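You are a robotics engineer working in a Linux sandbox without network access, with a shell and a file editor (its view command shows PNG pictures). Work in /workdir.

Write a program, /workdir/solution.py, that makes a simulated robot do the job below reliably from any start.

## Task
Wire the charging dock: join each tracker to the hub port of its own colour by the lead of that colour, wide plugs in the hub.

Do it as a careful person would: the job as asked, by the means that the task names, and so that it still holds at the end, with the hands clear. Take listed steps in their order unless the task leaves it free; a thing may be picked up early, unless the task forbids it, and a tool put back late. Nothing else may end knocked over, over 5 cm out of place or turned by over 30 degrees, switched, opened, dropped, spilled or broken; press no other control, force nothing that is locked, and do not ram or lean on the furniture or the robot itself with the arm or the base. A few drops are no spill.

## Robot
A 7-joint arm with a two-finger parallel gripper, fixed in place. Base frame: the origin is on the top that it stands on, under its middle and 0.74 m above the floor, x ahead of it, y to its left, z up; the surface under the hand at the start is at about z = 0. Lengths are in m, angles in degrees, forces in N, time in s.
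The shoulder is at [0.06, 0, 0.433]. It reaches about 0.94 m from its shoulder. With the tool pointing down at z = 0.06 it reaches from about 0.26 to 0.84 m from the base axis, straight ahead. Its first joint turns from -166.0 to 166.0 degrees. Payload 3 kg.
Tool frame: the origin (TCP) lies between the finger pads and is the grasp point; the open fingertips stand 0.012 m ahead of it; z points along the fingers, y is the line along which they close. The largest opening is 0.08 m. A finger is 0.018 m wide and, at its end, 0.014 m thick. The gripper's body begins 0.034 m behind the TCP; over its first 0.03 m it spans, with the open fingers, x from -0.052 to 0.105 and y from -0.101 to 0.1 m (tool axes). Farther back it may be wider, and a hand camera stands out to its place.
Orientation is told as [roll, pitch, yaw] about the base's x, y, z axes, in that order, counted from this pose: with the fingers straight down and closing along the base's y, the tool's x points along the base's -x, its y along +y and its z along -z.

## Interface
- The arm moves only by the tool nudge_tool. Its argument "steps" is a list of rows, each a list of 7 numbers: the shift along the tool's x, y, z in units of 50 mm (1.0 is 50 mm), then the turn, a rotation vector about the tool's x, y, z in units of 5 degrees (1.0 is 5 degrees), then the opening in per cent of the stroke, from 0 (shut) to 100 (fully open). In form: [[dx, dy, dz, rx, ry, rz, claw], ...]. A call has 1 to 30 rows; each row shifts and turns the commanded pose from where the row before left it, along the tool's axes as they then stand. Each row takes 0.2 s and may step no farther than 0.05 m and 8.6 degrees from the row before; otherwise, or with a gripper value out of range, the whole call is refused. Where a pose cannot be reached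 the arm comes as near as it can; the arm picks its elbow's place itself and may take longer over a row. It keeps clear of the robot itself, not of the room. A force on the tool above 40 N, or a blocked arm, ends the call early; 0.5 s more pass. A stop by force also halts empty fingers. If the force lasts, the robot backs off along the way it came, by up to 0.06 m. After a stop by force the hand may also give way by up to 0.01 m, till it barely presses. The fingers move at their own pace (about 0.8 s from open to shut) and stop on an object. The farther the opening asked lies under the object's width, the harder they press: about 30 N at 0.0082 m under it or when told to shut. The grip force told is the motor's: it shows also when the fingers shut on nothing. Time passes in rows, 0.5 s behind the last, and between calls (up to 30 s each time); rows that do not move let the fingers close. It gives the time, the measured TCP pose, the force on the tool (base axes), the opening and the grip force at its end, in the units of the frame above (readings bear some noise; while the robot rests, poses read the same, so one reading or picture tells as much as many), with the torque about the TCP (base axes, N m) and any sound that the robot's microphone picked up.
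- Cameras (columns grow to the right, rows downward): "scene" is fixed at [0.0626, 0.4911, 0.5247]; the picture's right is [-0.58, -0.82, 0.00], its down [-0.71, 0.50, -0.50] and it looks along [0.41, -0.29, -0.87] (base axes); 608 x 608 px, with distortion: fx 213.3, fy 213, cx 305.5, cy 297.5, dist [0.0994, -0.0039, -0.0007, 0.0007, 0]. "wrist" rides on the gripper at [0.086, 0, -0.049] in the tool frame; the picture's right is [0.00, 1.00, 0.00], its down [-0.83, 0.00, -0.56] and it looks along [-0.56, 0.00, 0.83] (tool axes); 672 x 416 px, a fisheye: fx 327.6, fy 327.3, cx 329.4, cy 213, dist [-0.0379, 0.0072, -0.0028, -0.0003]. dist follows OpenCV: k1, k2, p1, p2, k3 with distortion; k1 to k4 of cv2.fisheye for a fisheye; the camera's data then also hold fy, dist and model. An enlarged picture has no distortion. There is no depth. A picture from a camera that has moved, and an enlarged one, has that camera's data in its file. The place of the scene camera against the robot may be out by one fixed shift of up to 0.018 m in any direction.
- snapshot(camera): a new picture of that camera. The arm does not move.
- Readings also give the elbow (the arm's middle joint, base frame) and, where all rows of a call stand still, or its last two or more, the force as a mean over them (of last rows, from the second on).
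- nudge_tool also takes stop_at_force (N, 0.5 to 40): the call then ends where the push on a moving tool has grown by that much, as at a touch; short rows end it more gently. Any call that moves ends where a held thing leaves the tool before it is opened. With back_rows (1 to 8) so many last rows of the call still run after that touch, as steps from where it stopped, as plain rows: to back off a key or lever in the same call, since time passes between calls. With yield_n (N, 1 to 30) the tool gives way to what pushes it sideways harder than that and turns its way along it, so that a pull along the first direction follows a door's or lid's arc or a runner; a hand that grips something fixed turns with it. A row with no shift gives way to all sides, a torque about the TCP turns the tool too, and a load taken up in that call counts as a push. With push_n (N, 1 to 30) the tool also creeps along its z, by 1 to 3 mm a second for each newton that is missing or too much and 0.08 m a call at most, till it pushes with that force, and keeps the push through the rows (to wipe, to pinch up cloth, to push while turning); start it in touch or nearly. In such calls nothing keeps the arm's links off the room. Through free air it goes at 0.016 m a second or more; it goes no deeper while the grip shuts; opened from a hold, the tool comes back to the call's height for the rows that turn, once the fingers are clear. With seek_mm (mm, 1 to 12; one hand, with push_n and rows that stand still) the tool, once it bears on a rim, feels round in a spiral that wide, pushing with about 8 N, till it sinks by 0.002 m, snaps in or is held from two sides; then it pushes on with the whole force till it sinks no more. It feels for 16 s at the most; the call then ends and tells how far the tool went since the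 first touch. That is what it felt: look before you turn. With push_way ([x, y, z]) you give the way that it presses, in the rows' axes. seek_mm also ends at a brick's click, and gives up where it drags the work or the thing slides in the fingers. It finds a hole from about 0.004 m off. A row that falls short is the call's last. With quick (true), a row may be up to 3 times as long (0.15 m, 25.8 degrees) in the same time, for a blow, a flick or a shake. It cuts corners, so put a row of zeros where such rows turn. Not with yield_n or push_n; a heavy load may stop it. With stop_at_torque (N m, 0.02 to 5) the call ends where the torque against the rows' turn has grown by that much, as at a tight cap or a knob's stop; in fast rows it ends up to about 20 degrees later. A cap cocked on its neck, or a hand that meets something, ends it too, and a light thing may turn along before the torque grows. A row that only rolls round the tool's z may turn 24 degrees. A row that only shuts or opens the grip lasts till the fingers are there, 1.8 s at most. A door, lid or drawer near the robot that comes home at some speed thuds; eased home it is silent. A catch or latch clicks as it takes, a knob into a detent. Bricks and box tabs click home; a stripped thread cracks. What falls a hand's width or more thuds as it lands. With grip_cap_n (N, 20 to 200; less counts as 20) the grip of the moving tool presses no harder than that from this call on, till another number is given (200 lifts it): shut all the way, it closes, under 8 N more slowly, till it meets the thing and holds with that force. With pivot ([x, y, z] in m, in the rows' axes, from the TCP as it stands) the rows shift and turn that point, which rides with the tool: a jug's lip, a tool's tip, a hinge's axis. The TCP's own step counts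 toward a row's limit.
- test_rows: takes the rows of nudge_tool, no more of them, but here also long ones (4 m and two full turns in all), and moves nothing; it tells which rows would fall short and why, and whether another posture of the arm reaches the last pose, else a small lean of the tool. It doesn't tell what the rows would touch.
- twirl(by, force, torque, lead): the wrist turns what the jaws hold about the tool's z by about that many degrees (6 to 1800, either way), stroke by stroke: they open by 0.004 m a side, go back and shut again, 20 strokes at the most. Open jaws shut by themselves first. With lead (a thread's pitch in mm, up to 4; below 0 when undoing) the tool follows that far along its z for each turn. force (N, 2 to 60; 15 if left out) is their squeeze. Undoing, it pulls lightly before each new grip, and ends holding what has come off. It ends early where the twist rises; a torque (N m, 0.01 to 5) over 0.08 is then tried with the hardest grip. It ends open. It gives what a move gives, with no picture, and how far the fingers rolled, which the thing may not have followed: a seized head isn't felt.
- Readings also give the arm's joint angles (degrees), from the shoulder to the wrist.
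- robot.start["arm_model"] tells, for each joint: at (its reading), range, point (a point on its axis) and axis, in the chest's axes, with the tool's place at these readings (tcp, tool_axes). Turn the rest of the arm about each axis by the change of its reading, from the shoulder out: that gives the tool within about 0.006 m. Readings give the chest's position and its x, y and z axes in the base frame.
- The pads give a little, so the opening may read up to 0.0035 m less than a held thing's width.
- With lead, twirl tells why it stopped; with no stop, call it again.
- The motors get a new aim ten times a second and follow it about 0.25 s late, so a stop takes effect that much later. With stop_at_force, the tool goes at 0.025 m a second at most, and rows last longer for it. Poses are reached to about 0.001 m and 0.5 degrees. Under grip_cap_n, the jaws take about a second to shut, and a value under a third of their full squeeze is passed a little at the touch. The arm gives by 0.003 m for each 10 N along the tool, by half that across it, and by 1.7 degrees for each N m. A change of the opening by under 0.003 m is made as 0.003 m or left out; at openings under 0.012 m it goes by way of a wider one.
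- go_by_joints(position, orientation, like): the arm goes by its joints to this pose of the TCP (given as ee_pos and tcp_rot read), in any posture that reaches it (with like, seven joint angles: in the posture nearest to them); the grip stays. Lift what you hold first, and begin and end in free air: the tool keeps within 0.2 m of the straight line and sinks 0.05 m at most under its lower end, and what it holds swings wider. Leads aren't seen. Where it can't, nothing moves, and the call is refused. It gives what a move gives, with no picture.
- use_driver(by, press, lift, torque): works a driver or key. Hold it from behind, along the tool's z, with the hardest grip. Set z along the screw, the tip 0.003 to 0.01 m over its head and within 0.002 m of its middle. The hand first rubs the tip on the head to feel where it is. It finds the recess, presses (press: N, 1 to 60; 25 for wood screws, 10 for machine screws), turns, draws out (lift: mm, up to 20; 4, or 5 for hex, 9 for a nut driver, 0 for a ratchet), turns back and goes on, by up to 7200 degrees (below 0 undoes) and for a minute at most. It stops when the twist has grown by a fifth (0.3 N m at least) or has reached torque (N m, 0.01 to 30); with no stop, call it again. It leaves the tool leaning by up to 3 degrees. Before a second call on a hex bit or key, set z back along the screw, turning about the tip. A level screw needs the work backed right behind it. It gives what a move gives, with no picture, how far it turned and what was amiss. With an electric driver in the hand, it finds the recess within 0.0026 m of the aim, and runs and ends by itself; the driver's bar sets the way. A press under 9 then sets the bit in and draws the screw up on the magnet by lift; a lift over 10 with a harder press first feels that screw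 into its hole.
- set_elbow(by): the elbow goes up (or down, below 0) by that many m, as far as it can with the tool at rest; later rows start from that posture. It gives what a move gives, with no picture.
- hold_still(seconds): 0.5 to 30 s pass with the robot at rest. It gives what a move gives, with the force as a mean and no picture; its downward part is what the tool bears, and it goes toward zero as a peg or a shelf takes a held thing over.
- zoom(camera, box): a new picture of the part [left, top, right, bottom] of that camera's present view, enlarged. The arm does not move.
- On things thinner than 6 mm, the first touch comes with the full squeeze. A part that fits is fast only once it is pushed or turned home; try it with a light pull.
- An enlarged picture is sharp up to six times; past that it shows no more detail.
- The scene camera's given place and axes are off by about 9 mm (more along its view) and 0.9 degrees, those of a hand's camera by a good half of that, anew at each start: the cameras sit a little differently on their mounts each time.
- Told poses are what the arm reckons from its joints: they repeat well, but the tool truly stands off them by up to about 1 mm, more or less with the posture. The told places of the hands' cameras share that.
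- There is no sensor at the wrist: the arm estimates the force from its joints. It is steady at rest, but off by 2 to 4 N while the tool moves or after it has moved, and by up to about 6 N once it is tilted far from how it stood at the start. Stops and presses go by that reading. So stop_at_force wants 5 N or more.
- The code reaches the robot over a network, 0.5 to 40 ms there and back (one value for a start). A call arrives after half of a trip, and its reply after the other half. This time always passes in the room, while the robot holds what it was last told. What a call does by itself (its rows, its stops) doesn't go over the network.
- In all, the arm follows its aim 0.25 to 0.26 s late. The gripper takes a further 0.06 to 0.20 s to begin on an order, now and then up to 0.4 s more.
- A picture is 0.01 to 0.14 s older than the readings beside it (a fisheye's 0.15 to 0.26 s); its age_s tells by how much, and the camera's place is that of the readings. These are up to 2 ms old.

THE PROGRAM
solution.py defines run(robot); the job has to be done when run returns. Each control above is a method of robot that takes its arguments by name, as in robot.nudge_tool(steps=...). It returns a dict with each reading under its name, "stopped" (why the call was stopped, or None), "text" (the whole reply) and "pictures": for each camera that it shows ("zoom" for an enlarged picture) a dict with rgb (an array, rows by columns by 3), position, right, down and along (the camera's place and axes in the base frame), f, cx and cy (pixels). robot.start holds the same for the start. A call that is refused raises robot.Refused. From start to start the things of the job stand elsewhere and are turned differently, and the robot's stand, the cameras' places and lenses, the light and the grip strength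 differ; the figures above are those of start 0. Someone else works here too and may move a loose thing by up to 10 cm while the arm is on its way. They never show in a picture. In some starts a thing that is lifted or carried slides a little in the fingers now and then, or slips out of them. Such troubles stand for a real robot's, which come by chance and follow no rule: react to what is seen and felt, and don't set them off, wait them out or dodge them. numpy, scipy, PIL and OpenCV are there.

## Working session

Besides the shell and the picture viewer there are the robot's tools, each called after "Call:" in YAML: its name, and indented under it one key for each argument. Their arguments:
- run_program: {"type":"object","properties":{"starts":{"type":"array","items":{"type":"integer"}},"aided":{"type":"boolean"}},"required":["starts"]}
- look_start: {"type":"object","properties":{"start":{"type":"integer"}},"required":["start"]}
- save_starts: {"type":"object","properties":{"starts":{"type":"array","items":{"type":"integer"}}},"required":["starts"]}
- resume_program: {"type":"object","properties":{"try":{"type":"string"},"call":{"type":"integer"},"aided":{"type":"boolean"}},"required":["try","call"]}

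Start 0 reads:
t: 0.0
ee_pos: [0.2704, 0.3633, 0.3107]
tcp_rot: [-0.1, 0.1, -0.1]
force: [0.0, 0.0, 0.0]
wrist_torque: [0.0, 0.0, 0.0]
gripper_width: 0.08
grasp_force: 0.0
joint angles: [58.9, -10.7, 1.1, 150.7, 0.3, 40.1, 59.7]
elbow: [0.07, 0.0199, 0.759]
chest position: [0.0001, 0.0, 0.4332]
chest axes: [[1.0, -0.0002, 0.0], [0.0002, 1.0, 0.0], [0.0, 0.0, 1.0]]
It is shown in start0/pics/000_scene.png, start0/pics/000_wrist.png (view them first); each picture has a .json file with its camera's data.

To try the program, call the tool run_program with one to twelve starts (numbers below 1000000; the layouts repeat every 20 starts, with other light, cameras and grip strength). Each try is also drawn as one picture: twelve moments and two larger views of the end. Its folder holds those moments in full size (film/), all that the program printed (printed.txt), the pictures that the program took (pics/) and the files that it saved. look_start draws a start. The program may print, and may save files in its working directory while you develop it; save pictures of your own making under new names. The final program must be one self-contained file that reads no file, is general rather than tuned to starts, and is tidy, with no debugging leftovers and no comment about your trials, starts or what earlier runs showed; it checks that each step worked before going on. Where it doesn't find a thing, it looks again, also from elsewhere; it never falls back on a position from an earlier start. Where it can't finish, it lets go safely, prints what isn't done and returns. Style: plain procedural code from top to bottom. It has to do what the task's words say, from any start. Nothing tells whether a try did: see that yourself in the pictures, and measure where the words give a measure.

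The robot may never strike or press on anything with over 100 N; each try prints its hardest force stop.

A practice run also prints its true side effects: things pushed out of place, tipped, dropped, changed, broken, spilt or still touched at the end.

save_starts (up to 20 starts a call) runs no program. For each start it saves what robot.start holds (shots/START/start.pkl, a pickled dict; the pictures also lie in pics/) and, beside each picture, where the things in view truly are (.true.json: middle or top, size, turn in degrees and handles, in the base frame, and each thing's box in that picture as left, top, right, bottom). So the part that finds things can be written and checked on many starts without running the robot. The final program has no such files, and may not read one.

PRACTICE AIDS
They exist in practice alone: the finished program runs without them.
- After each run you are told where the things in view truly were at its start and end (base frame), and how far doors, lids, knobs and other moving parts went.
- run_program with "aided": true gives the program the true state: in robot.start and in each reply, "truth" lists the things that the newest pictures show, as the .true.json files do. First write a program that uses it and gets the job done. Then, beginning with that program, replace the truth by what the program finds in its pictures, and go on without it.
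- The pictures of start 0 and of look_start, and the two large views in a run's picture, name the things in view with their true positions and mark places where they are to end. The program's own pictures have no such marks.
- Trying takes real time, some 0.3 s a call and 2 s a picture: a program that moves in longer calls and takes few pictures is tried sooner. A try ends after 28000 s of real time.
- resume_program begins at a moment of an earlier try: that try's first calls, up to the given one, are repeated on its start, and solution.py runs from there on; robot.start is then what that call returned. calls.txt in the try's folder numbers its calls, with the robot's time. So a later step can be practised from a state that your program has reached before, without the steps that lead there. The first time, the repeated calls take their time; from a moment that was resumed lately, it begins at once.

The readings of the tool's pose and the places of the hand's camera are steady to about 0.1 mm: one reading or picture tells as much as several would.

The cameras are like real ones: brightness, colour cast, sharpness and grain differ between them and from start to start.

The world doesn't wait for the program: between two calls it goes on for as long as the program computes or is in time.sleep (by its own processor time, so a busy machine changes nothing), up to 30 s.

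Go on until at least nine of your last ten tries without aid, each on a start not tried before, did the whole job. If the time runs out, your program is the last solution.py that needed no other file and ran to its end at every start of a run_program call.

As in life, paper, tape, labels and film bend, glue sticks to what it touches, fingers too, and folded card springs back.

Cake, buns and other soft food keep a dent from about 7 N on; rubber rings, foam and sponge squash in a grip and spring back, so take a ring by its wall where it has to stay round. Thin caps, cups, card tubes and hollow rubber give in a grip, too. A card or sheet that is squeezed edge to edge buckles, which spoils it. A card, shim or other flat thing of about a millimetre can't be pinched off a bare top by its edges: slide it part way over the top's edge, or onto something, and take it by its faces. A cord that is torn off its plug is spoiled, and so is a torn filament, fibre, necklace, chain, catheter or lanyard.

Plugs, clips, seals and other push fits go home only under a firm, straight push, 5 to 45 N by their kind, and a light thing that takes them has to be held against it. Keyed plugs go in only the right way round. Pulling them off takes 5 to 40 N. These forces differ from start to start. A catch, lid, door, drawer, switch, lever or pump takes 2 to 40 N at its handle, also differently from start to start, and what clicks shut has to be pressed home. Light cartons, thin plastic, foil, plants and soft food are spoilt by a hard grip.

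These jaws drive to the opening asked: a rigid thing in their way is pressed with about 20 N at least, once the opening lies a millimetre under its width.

```bash
cd /workdir; ls -laR . | head -50; cat start0/pics/*.json; nproc; free -g; python3 -c "import cv2, scipy, numpy; print(cv2.__version__, scipy.__version__, numpy.__version__)"
```

```text
.:
total 16
drwxr-xr-x  4 agent agent 4096 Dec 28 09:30 .
drwxr-xr-x 22 root  root  4096 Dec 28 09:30 ..
drwxr-xr-x  2 agent agent 4096 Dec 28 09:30 pics
drwxr-xr-x  3 agent agent 4096 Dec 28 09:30 start0

./pics:
total 8
drwxr-xr-x 2 agent agent 4096 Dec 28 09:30 .
drwxr-xr-x 4 agent agent 4096 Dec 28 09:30 ..

./start0:
total 12
drwxr-xr-x 3 agent agent 4096 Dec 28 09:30 .
drwxr-xr-x 4 agent agent 4096 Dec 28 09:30 ..
drwxr-xr-x 2 agent agent 4096 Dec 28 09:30 pics

./start0/pics:
total 880
drwxr-xr-x 2 agent agent   4096 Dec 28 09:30 .
drwxr-xr-x 3 agent agent   4096 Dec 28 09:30 ..
-rw-r--r-- 1 agent agent    278 Jan  1  1970 000_scene.json
-rw-r--r-- 1 agent agent 508986 Jan  1  1970 000_scene.png
-rw-r--r-- 1 agent agent    272 Jan  1  1970 000_wrist.json
-rw-r--r-- 1 agent agent 368827 Jan  1  1970 000_wrist.png
{"position": [0.0626, 0.4911, 0.5247], "right": [-0.5751, -0.8181, 0.0], "down": [-0.7082, 0.4979, -0.5006], "along": [0.4096, -0.2879, -0.8657], "f": 213.3, "cx": 305.5, "cy": 297.5, "fy": 213.0, "dist": [0.0994, -0.0039, -0.0007, 0.0007, 0], "model": "radial", "age_s": 0.098}{"position": [0.1851, 0.3636, 0.3601], "right": [0.002, 1.0, -0.0004], "down": [0.8278, -0.0014, 0.561], "along": [0.561, -0.0014, -0.8278], "f": 327.6, "cx": 329.4, "cy": 213.0, "fy": 327.3, "dist": [-0.0379, 0.0072, -0.0028, -0.0003], "model": "fisheye", "age_s": 0.262}2
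               total        used        free      shared  buff/cache   available
Mem:               3           0           3           0           0           3
Swap:              0           0           0
4.12.0 1.16.1 2.3.5
```

View /workdir/start0/pics/000_scene.png

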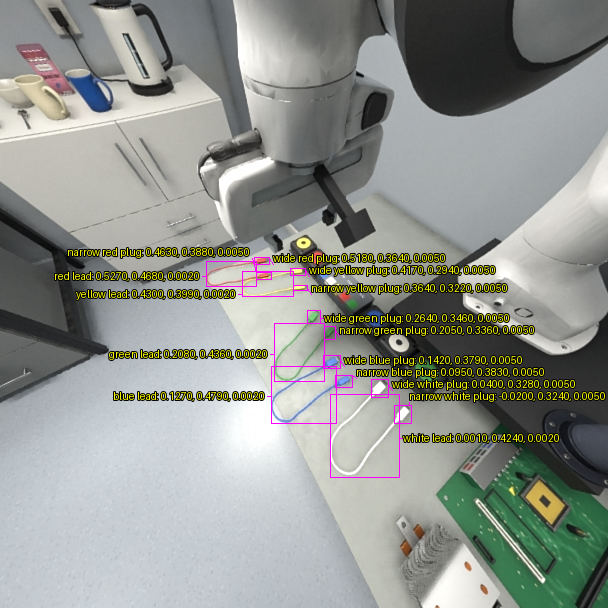

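View /workdir/start0/pics/000_wrist.png

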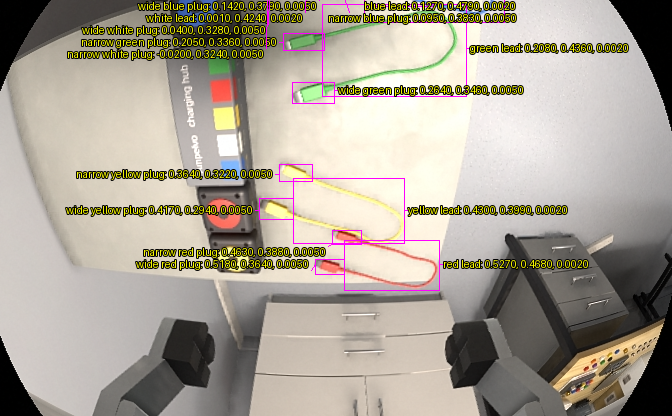

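Call:
save_starts:
  starts: [0,1,2,3,4,5,6,7,8,9,10,11,12,13,14,15,16,17,18,19]

```text
shots/0: start.pkl, pics/000_scene.true.json, pics/000_wrist.true.json
shots/1: start.pkl, pics/000_scene.true.json, pics/000_wrist.true.json
shots/2: start.pkl, pics/000_scene.true.json, pics/000_wrist.true.json
shots/3: start.pkl, pics/000_scene.true.json, pics/000_wrist.true.json
shots/4: start.pkl, pics/000_scene.true.json, pics/000_wrist.true.json
shots/5: start.pkl, pics/000_scene.true.json, pics/000_wrist.true.json
shots/6: start.pkl, pics/000_scene.true.json, pics/000_wrist.true.json
shots/7: start.pkl, pics/000_scene.true.json, pics/000_wrist.true.json
shots/8: start.pkl, pics/000_scene.true.json, pics/000_wrist.true.json
shots/9: start.pkl, pics/000_scene.true.json, pics/000_wrist.true.json
shots/10: start.pkl, pics/000_scene.true.json, pics/000_wrist.true.json
shots/11: start.pkl, pics/000_scene.true.json, pics/000_wrist.true.json
shots/12: start.pkl, pics/000_scene.true.json, pics/000_wrist.true.json
shots/13: start.pkl, pics/000_scene.true.json, pics/000_wrist.true.json
shots/14: start.pkl, pics/000_scene.true.json, pics/000_wrist.true.json
shots/15: start.pkl, pics/000_scene.true.json, pics/000_wrist.true.json
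shots/16: start.pkl, pics/000_scene.true.json, pics/000_wrist.true.json
shots/17: start.pkl, pics/000_scene.true.json, pics/000_wrist.true.json
shots/18: start.pkl, pics/000_scene.true.json, pics/000_wrist.true.json
shots/19: start.pkl, pics/000_scene.true.json, pics/000_wrist.true.json
```

Call:
look_start:
  start: 1

```text
t: 0.0
ee_pos: [0.3492, 0.337, 0.3212]
tcp_rot: [0.0, 0.0, 0.0]
force: [0.0, 0.0, 0.0]
wrist_torque: [0.0, 0.0, 0.0]
gripper_width: 0.08
grasp_force: 0.1
joint angles: [47.7, -8.1, 1.7, 146.0, 0.4, 42.1, 49.1]
elbow: [0.0829, 0.0291, 0.7581]
chest position: [0.0, 0.0, 0.433]
chest axes: [[1.0, -0.0002, 0.0], [0.0002, 1.0, 0.0], [0.0, 0.0, 1.0]]
pictures: runs/002_start1/pics/000_scene.png, runs/002_start1/pics/000_wrist.png
```

```bash
cd /workdir; ls -R shots/0 runs; cat shots/0/pics/000_scene.true.json; echo; cat shots/0/pics/000_wrist.true.json; python3 -c "
import pickle
d=pickle.load(open('shots/0/start.pkl','rb'))
for k,v in d.items():
    if k=='pictures':
        for c,p in v.items():
            print(c,{a:(b if a!='rgb' else b.shape) for a,b in p.items()})
    else: print(k,repr(v))
"
```

```text
runs:
002_start1

runs/002_start1:
pics

runs/002_start1/pics:
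000_scene.json
000_scene.png
000_wrist.json
000_wrist.png

shots/0:
pics
start.pkl

shots/0/pics:
000_scene.json
000_scene.png
000_scene.true.json
000_wrist.json
000_wrist.png
000_wrist.true.json
{"time_s": 0.0, "things": [{"name": "red lead", "centre": [0.527, 0.468, 0.002], "corners": [[0.568, 0.515, 0.002], [0.526, 0.531, 0.002], [0.47, 0.405, 0.005], [0.526, 0.383, 0.005]], "top_z": 0.005, "box": [206, 261, 256, 286]}, {"name": "wide red plug", "centre": [0.518, 0.364, 0.005], "size": [0.016, 0.009, 0.045], "yaw": 158.0, "tilt": 90, "foot_top_z": [0.0, 0.009], "box": [254, 257, 269, 264]}, {"name": "narrow red plug", "centre": [0.463, 0.388, 0.005], "size": [0.012, 0.009, 0.042], "yaw": 158.0, "tilt": 90, "foot_top_z": [0.0, 0.009], "box": [256, 272, 271, 279]}, {"name": "yellow lead", "centre": [0.43, 0.399, 0.002], "corners": [[0.47, 0.449, 0.002], [0.437, 0.462, 0.002], [0.372, 0.34, 0.005], [0.426, 0.313, 0.005]], "top_z": 0.005, "box": [242, 271, 293, 296]}, {"name": "wide yellow plug", "centre": [0.417, 0.294, 0.005], "size": [0.016, 0.009, 0.045], "yaw": 153.0, "tilt": 90, "foot_top_z": [0.0, 0.009], "box": [290, 268, 305, 275]}, {"name": "narrow yellow plug", "centre": [0.364, 0.322, 0.005], "size": [0.012, 0.009, 0.042], "yaw": 153.0, "tilt": 90, "foot_top_z": [0.0, 0.009], "box": [293, 285, 307, 290]}, {"name": "green lead", "centre": [0.208, 0.436, 0.002], "corners": [[0.258, 0.365, 0.005], [0.207, 0.497, 0.002], [0.17, 0.487, 0.002], [0.201, 0.355, 0.005]], "top_z": 0.005, "box": [274, 323, 324, 381]}, {"name": "wide green plug", "centre": [0.264, 0.346, 0.005], "size": [0.016, 0.009, 0.045], "yaw": -163.0, "tilt": 90, "foot_top_z": [0.0, 0.009], "box": [307, 310, 320, 323]}, {"name": "narrow green plug", "centre": [0.205, 0.336, 0.005], "size": [0.012, 0.009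, 0.042], "yaw": -166.0, "tilt": 90, "foot_top_z": [0.0, 0.009], "box": [324, 326, 335, 339]}, {"name": "blue lead", "centre": [0.127, 0.479, 0.002], "corners": [[0.15, 0.537, 0.002], [0.109, 0.537, 0.002], [0.097, 0.402, 0.005], [0.144, 0.399, 0.005]], "top_z": 0.005, "box": [271, 366, 336, 423]}, {"name": "wide blue plug", "centre": [0.142, 0.379, 0.005], "size": [0.016, 0.009, 0.045], "yaw": 173.0, "tilt": 90, "foot_top_z": [0.0, 0.009], "box": [323, 355, 340, 368]}, {"name": "narrow blue plug", "centre": [0.095, 0.383, 0.005], "size": [0.012, 0.009, 0.042], "yaw": 172.0, "tilt": 90, "foot_top_z": [0.0, 0.009], "box": [335, 375, 352, 387]}, {"name": "white lead", "centre": [0.001, 0.424, 0.002], "corners": [[0.038, 0.348, 0.005], [0.01, 0.486, 0.002], [-0.028, 0.479, 0.002], [-0.022, 0.343, 0.005]], "top_z": 0.005, "box": [330, 394, 399, 477]}, {"name": "wide white plug", "centre": [0.04, 0.328, 0.005], "size": [0.016, 0.009, 0.045], "yaw": -175.0, "tilt": 90, "foot_top_z": [0.0, 0.009], "box": [371, 379, 388, 397]}, {"name": "narrow white plug", "centre": [-0.02, 0.324, 0.005], "size": [0.012, 0.009, 0.042], "yaw": -175.0, "tilt": 90, "foot_top_z": [0.0, 0.009], "box": [394, 405, 411, 423]}]}
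{"time_s": 0.0, "things": [{"name": "red lead", "centre": [0.527, 0.468, 0.002], "corners": [[0.568, 0.515, 0.002], [0.526, 0.531, 0.002], [0.47, 0.405, 0.005], [0.526, 0.383, 0.005]], "top_z": 0.005, "box": [344, 240, 439, 290]}, {"name": "wide red plug", "centre": [0.518, 0.364, 0.005], "size": [0.016, 0.009, 0.045], "yaw": 158.0, "tilt": 90, "foot_top_z": [0.0, 0.009], "box": [315, 259, 344, 274]}, {"name": "narrow red plug", "centre": [0.463, 0.388, 0.005], "size": [0.012, 0.009, 0.042], "yaw": 158.0, "tilt": 90, "foot_top_z": [0.0, 0.009], "box": [332, 230, 361, 244]}, {"name": "yellow lead", "centre": [0.43, 0.399, 0.002], "corners": [[0.47, 0.449, 0.002], [0.437, 0.462, 0.002], [0.372, 0.34, 0.005], [0.426, 0.313, 0.005]], "top_z": 0.005, "box": [293, 178, 404, 243]}, {"name": "wide yellow plug", "centre": [0.417, 0.294, 0.005], "size": [0.016, 0.009, 0.045], "yaw": 153.0, "tilt": 90, "foot_top_z": [0.0, 0.009], "box": [259, 198, 293, 219]}, {"name": "narrow yellow plug", "centre": [0.364, 0.322, 0.005], "size": [0.012, 0.009, 0.042], "yaw": 153.0, "tilt": 90, "foot_top_z": [0.0, 0.009], "box": [279, 164, 312, 181]}, {"name": "green lead", "centre": [0.208, 0.436, 0.002], "corners": [[0.258, 0.365, 0.005], [0.207, 0.497, 0.002], [0.17, 0.487, 0.002], [0.201, 0.355, 0.005]], "top_z": 0.005, "box": [322, 4, 466, 96]}, {"name": "wide green plug", "centre": [0.264, 0.346, 0.005], "size": [0.016, 0.009, 0.045], "yaw": -163.0, "tilt": 90, "foot_top_z": [0.0, 0.009], "box": [292, 82, 334, 103]}, {"name": "narrow green plug", "centre": [0.205, 0.336, 0.005], "size": [0.012, 0.009, 0.042], "yaw": -166.0, "tilt": 90, "foot_top_z": [0.0, 0.009], "box": [283, 33, 324, 50]}, {"name": "blue lead", "centre": [0.127, 0.479, 0.002], "corners": [[0.15, 0.537, 0.002], [0.109, 0.537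, 0.002], [0.097, 0.402, 0.005], [0.144, 0.399, 0.005]], "top_z": 0.005, "box": [364, -53, 504, 22]}, {"name": "wide blue plug", "centre": [0.142, 0.379, 0.005], "size": [0.016, 0.009, 0.045], "yaw": 173.0, "tilt": 90, "foot_top_z": [0.0, 0.009], "box": [323, -24, 369, -7]}, {"name": "narrow blue plug", "centre": [0.095, 0.383, 0.005], "size": [0.012, 0.009, 0.042], "yaw": 172.0, "tilt": 90, "foot_top_z": [0.0, 0.009], "box": [328, -62, 371, -47]}, {"name": "white lead", "centre": [0.001, 0.424, 0.002], "corners": [[0.038, 0.348, 0.005], [0.01, 0.486, 0.002], [-0.028, 0.479, 0.002], [-0.022, 0.343, 0.005]], "top_z": 0.005, "box": [309, -142, 467, -80]}, {"name": "wide white plug", "centre": [0.04, 0.328, 0.005], "size": [0.016, 0.009, 0.045], "yaw": -175.0, "tilt": 90, "foot_top_z": [0.0, 0.009], "box": [272, -105, 319, -87]}, {"name": "narrow white plug", "centre": [-0.02, 0.324, 0.005], "size": [0.012, 0.009, 0.042], "yaw": -175.0, "tilt": 90, "foot_top_z": [0.0, 0.009], "box": [270, -142, 314, -128]}]}stopped None
text 't: 0.0\nee_pos: [0.2704, 0.3633, 0.3107]\ntcp_rot: [-0.1, 0.1, -0.1]\nforce: [0.0, 0.0, 0.0]\nwrist_torque: [0.0, 0.0, 0.0]\ngripper_width: 0.08\ngrasp_force: 0.0\njoint angles: [58.9, -10.7, 1.1, 150.7, 0.3, 40.1, 59.7]\nelbow: [0.07, 0.0199, 0.759]\nchest position: [0.0001, 0.0, 0.4332]\nchest axes: [[1.0, -0.0002, 0.0], [0.0002, 1.0, 0.0], [0.0, 0.0, 1.0]]'
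t 0.0
ee_pos [0.2704, 0.3633, 0.3107]
tcp_rot [-0.1, 0.1, -0.1]
force [0.0, 0.0, 0.0]
wrist_torque [0.0, 0.0, 0.0]
gripper_width 0.08
grasp_force 0.0
joint angles [58.9, -10.7, 1.1, 150.7, 0.3, 40.1, 59.7]
elbow [0.07, 0.0199, 0.759]
chest position [0.0001, 0.0, 0.4332]
chest axes [[1.0, -0.0002, 0.0], [0.0002, 1.0, 0.0], [0.0, 0.0, 1.0]]
scene {'position': array([0.0626, 0.4911, 0.5247]), 'right': array([-0.5751, -0.8181,  0.    ]), 'down': array([-0.7082,  0.4979, -0.5006]), 'along': array([ 0.4096, -0.2879, -0.8657]), 'f': 213.3, 'cx': 305.5, 'cy': 297.5, 'fy': 213.0, 'dist': array([ 0.0994, -0.0039, -0.0007,  0.0007,  0.    ]), 'model': 'radial', 'age_s': 0.098, 'rgb': (608, 608, 3)}
wrist {'position': array([0.1851, 0.3636, 0.3601]), 'right': array([ 2.e-03,  1.e+00, -4.e-04]), 'down': array([ 0.8278, -0.0014,  0.561 ]), 'along': array([ 0.561 , -0.0014, -0.8278]), 'f': 327.6, 'cx': 329.4, 'cy': 213.0, 'fy': 327.3, 'dist': array([-0.0379,  0.0072, -0.0028, -0.0003]), 'model': 'fisheye', 'age_s': 0.262, 'rgb': (416, 672, 3)}
arm_model {'at': [58.88, -10.72, 1.07, 150.71, 0.33, 40.13, 59.72], 'range': [[-164.0, 164.0], [-99.0, 99.0], [-164.0, 164.0], [6.0, 174.0], [-164.0, 164.0], [-33.0, 179.0], [-209.0, 119.0]], 'point': [[0.06, 0.0, 0.0], [0.06, 0.0, 0.0], [0.0296, -0.0503, 0.3105], [0.0702, 0.0198, 0.3259], [0.2262, 0.2878, 0.0848], [0.2262, 0.2878, 0.0848], [0.2705, 0.3635, -0.0224]], 'axis': [[0.0, 0.0, 1.0], [-0.8561, 0.5168, 0.0], [-0.0962, -0.1593, 0.9825], [-0.8654, 0.501, -0.0035], [0.3244, 0.5551, -0.7659], [-0.8633, 0.5048, 0.0002], [-0.0013, -0.0018, -1.0]], 'slides': [False, False, False, False, False, False, False], 'tcp': [0.2704, 0.3634, -0.1224], 'tool_axes': [[-1.0, 0.0007, 0.0013], [0.0007, 1.0, -0.0018], [-0.0013, -0.0018, -1.0]]}
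```

View /workdir/runs/002_start1/pics/000_scene.png

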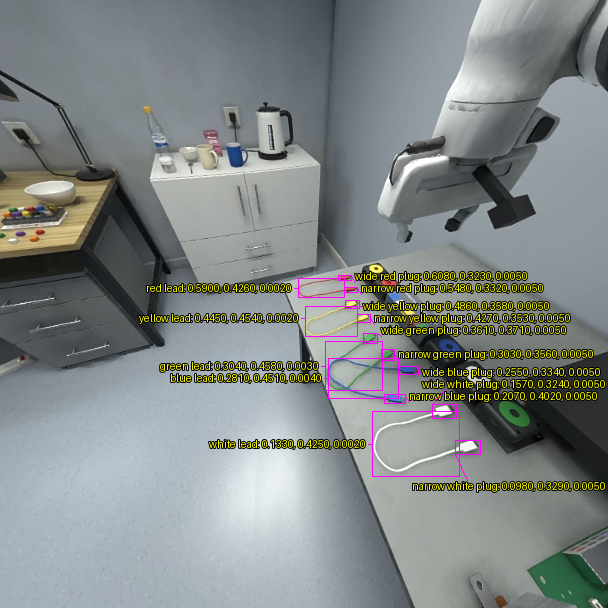

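View /workdir/runs/002_start1/pics/000_wrist.png

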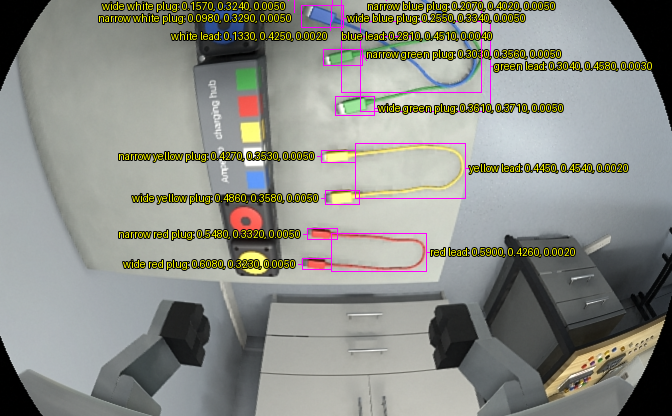

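```bash
cd /workdir; mkdir -p dev; cat > dev/mont.py <<'E'
import pickle, numpy as np, cv2, json
for cam in ['scene','wrist']:
    ims=[]
    for s in range(20):
        d=pickle.load(open(f'shots/{s}/start.pkl','rb'))
        im=d['pictures'][cam]['rgb'][:,:,::-1].copy()
        cv2.putText(im,str(s),(10,30),0,1,(0,0,255),2)
        ims.append(im)
        if cam=='scene': print(s,d['ee_pos'],d['tcp_rot'],d['joint angles'],d['pictures']['scene']['position'],d['chest position'], d['pictures']['scene']['rgb'].shape, d['pictures']['wrist']['rgb'].shape,d['pictures']['wrist']['f'])
    if cam=='wrist':
        for k in range(2):
            a=ims[k*10:k*10+10]+[ims[0]*0]*2
            cv2.imwrite(f'dev/m_{cam}{k}.png',np.vstack([np.hstack(a[i*3:i*3+3]) for i in range(4)]))
    else:
        for k in range(2):
            a=ims[k*10:k*10+10]+[ims[0]*0]*2
            cv2.imwrite(f'dev/m_{cam}{k}.png',np.vstack([np.hstack(a[i*4:i*4+4]) for i in range(3)]))
E
python3 dev/mont.py
```

```text
0 [0.2704, 0.3633, 0.3107] [-0.1, 0.1, -0.1] [58.9, -10.7, 1.1, 150.7, 0.3, 40.1, 59.7] [0.0626 0.4911 0.5247] [0.0001, 0.0, 0.4332] (608, 608, 3) (416, 672, 3) 327.6
1 [0.3492, 0.337, 0.3212] [0.0, 0.0, 0.0] [47.7, -8.1, 1.7, 146.0, 0.4, 42.1, 49.1] [0.0702 0.6424 0.5293] [0.0, 0.0, 0.433] (608, 608, 3) (416, 672, 3) 327.6
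2 [0.3464, 0.3401, 0.287] [0.0, 0.0, 0.0] [47.4, -3.7, 2.5, 147.3, 0.2, 36.4, 49.8] [0.2201 0.6308 0.5273] [0.0001, -0.0, 0.4331] (608, 608, 3) (416, 672, 3) 327.6
3 [0.1441, 0.5029, 0.3606] [0.0, 0.0, 0.0] [79.1, -1.5, 1.4, 131.4, 0.0, 50.0, 80.5] [0.3926 0.6367 0.6846] [0.0001, -0.0002, 0.4331] (608, 608, 3) (416, 672, 3) 327.6
4 [0.4254, 0.2326, 0.3311] [0.0, 0.0, -0.2] [30.3, -11.0, 2.2, 147.3, 0.7, 43.7, 32.2] [0.2241 0.6319 0.6867] [0.0001, -0.0, 0.4329] (608, 608, 3) (416, 672, 3) 327.6
5 [0.5156, 0.2181, 0.2601] [0.0, 0.0, 0.0] [25.1, 8.5, 0.5, 136.3, -0.1, 35.2, 25.7] [0.0622 0.6368 0.6863] [0.0001, -0.0002, 0.433] (608, 608, 3) (416, 672, 3) 327.6
6 [0.4337, 0.2257, 0.3443] [0.0, 0.0, 0.1] [29.2, -12.0, 2.0, 146.0, 0.6, 45.9, 30.6] [0.2222 0.627  0.531 ] [0.0002, 0.0001, 0.4329] (608, 608, 3) (416, 672, 3) 327.6
7 [0.2362, 0.3567, 0.3388] [0.0, 0.0, 0.0] [62.1, -18.2, 1.7, 153.2, 0.8, 45.0, 63.1] [0.2288 0.6316 0.5283] [-0.0001, -0.0001, 0.4329] (608, 608, 3) (416, 672, 3) 327.6
8 [-0.0491, 0.4082, 0.3511] [0.1, 0.0, 0.1] [63.7, -19.9, 41.5, 147.7, 17.4, 48.7, 91.7] [0.385  0.4971 0.6845] [-0.0, 0.0001, 0.4329] (608, 608, 3) (416, 672, 3) 327.6
9 [0.488, 0.0969, 0.3436] [0.0, 0.0, 0.0] [10.1, -11.5, 2.7, 145.7, 0.8, 45.8, 12.2] [0.2293 0.6335 0.687 ] [0.0001, -0.0002, 0.433] (608, 608, 3) (416, 672, 3) 327.6
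10 [0.3322, 0.4264, 0.3311] [0.0, 0.0, -0.1] [57.2, 0.6, 0.2, 133.8, 0.0, 45.6, 57.4] [0.2272 0.6326 0.5269] [-0.0, -0.0001, 0.4331] (608, 608, 3) (416, 672, 3) 327.6
11 [0.2226, 0.4963, 0.2692] [0.0, 0.0, 0.0] [72.3, 9.8, -0.4, 132.7, 0.1, 37.5, 71.8] [0.3933 0.4988 0.5213] [0.0001, -0.0001, 0.4329] (608, 608, 3) (416, 672, 3) 327.6
12 [0.2698, 0.3092, 0.3542] [0.0, 0.0, 0.0] [55.3, -24.5, 0.5, 156.1, 0.3, 48.4, 55.6] [0.2251 0.6375 0.6837] [-0.0, -0.0001, 0.433] (608, 608, 3) (416, 672, 3) 327.6
13 [0.2117, 0.3338, 0.3293] [0.0, 0.0, 0.0] [64.2, -22.9, 1.5, 159.1, 0.8, 43.8, 64.9] [0.0676 0.497  0.5276] [0.0, 0.0, 0.4329] (608, 608, 3) (416, 672, 3) 327.6
14 [0.474, 0.1015, 0.2707] [0.0, 0.1, 0.1] [11.2, -4.1, 2.6, 151.0, 0.4, 33.3, 13.4] [0.063  0.6337 0.5287] [0.0003, -0.0, 0.4331] (608, 608, 3) (416, 672, 3) 327.6
15 [0.2119, 0.3643, 0.3287] [0.0, 0.0, -0.1] [66.0, -17.5, 1.4, 154.3, 0.7, 43.2, 67.0] [0.2192 0.6382 0.6829] [-0.0, -0.0001, 0.4331] (608, 608, 3) (416, 672, 3) 327.6
16 [0.4506, 0.1283, 0.2738] [0.0, 0.0, 0.1] [15.0, -7.0, 3.3, 153.7, 0.7, 33.3, 17.6] [0.2225 0.6323 0.6863] [0.0, -0.0001, 0.433] (608, 608, 3) (416, 672, 3) 327.6
17 [0.5123, 0.2258, 0.2698] [0.0, 0.0, -0.1] [26.5, 7.4, 0.1, 136.0, 0.0, 36.6, 26.6] [0.2219 0.4918 0.6818] [-0.0, -0.0, 0.4328] (608, 608, 3) (416, 672, 3) 327.6
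18 [0.3753, 0.2685, 0.3534] [0.0, 0.1, -0.1] [38.0, -16.8, 2.5, 149.3, 1.0, 47.5, 39.7] [0.0698 0.4941 0.5284] [-0.0001, 0.0001, 0.433] (608, 608, 3) (416, 672, 3) 327.6
19 [0.4802, 0.2879, 0.3331] [0.0, -0.1, 0.0] [34.4, 1.0, 0.1, 133.1, -0.1, 45.9, 34.5] [0.0688 0.4967 0.5285] [-0.0001, -0.0001, 0.433] (608, 608, 3) (416, 672, 3) 327.6
```

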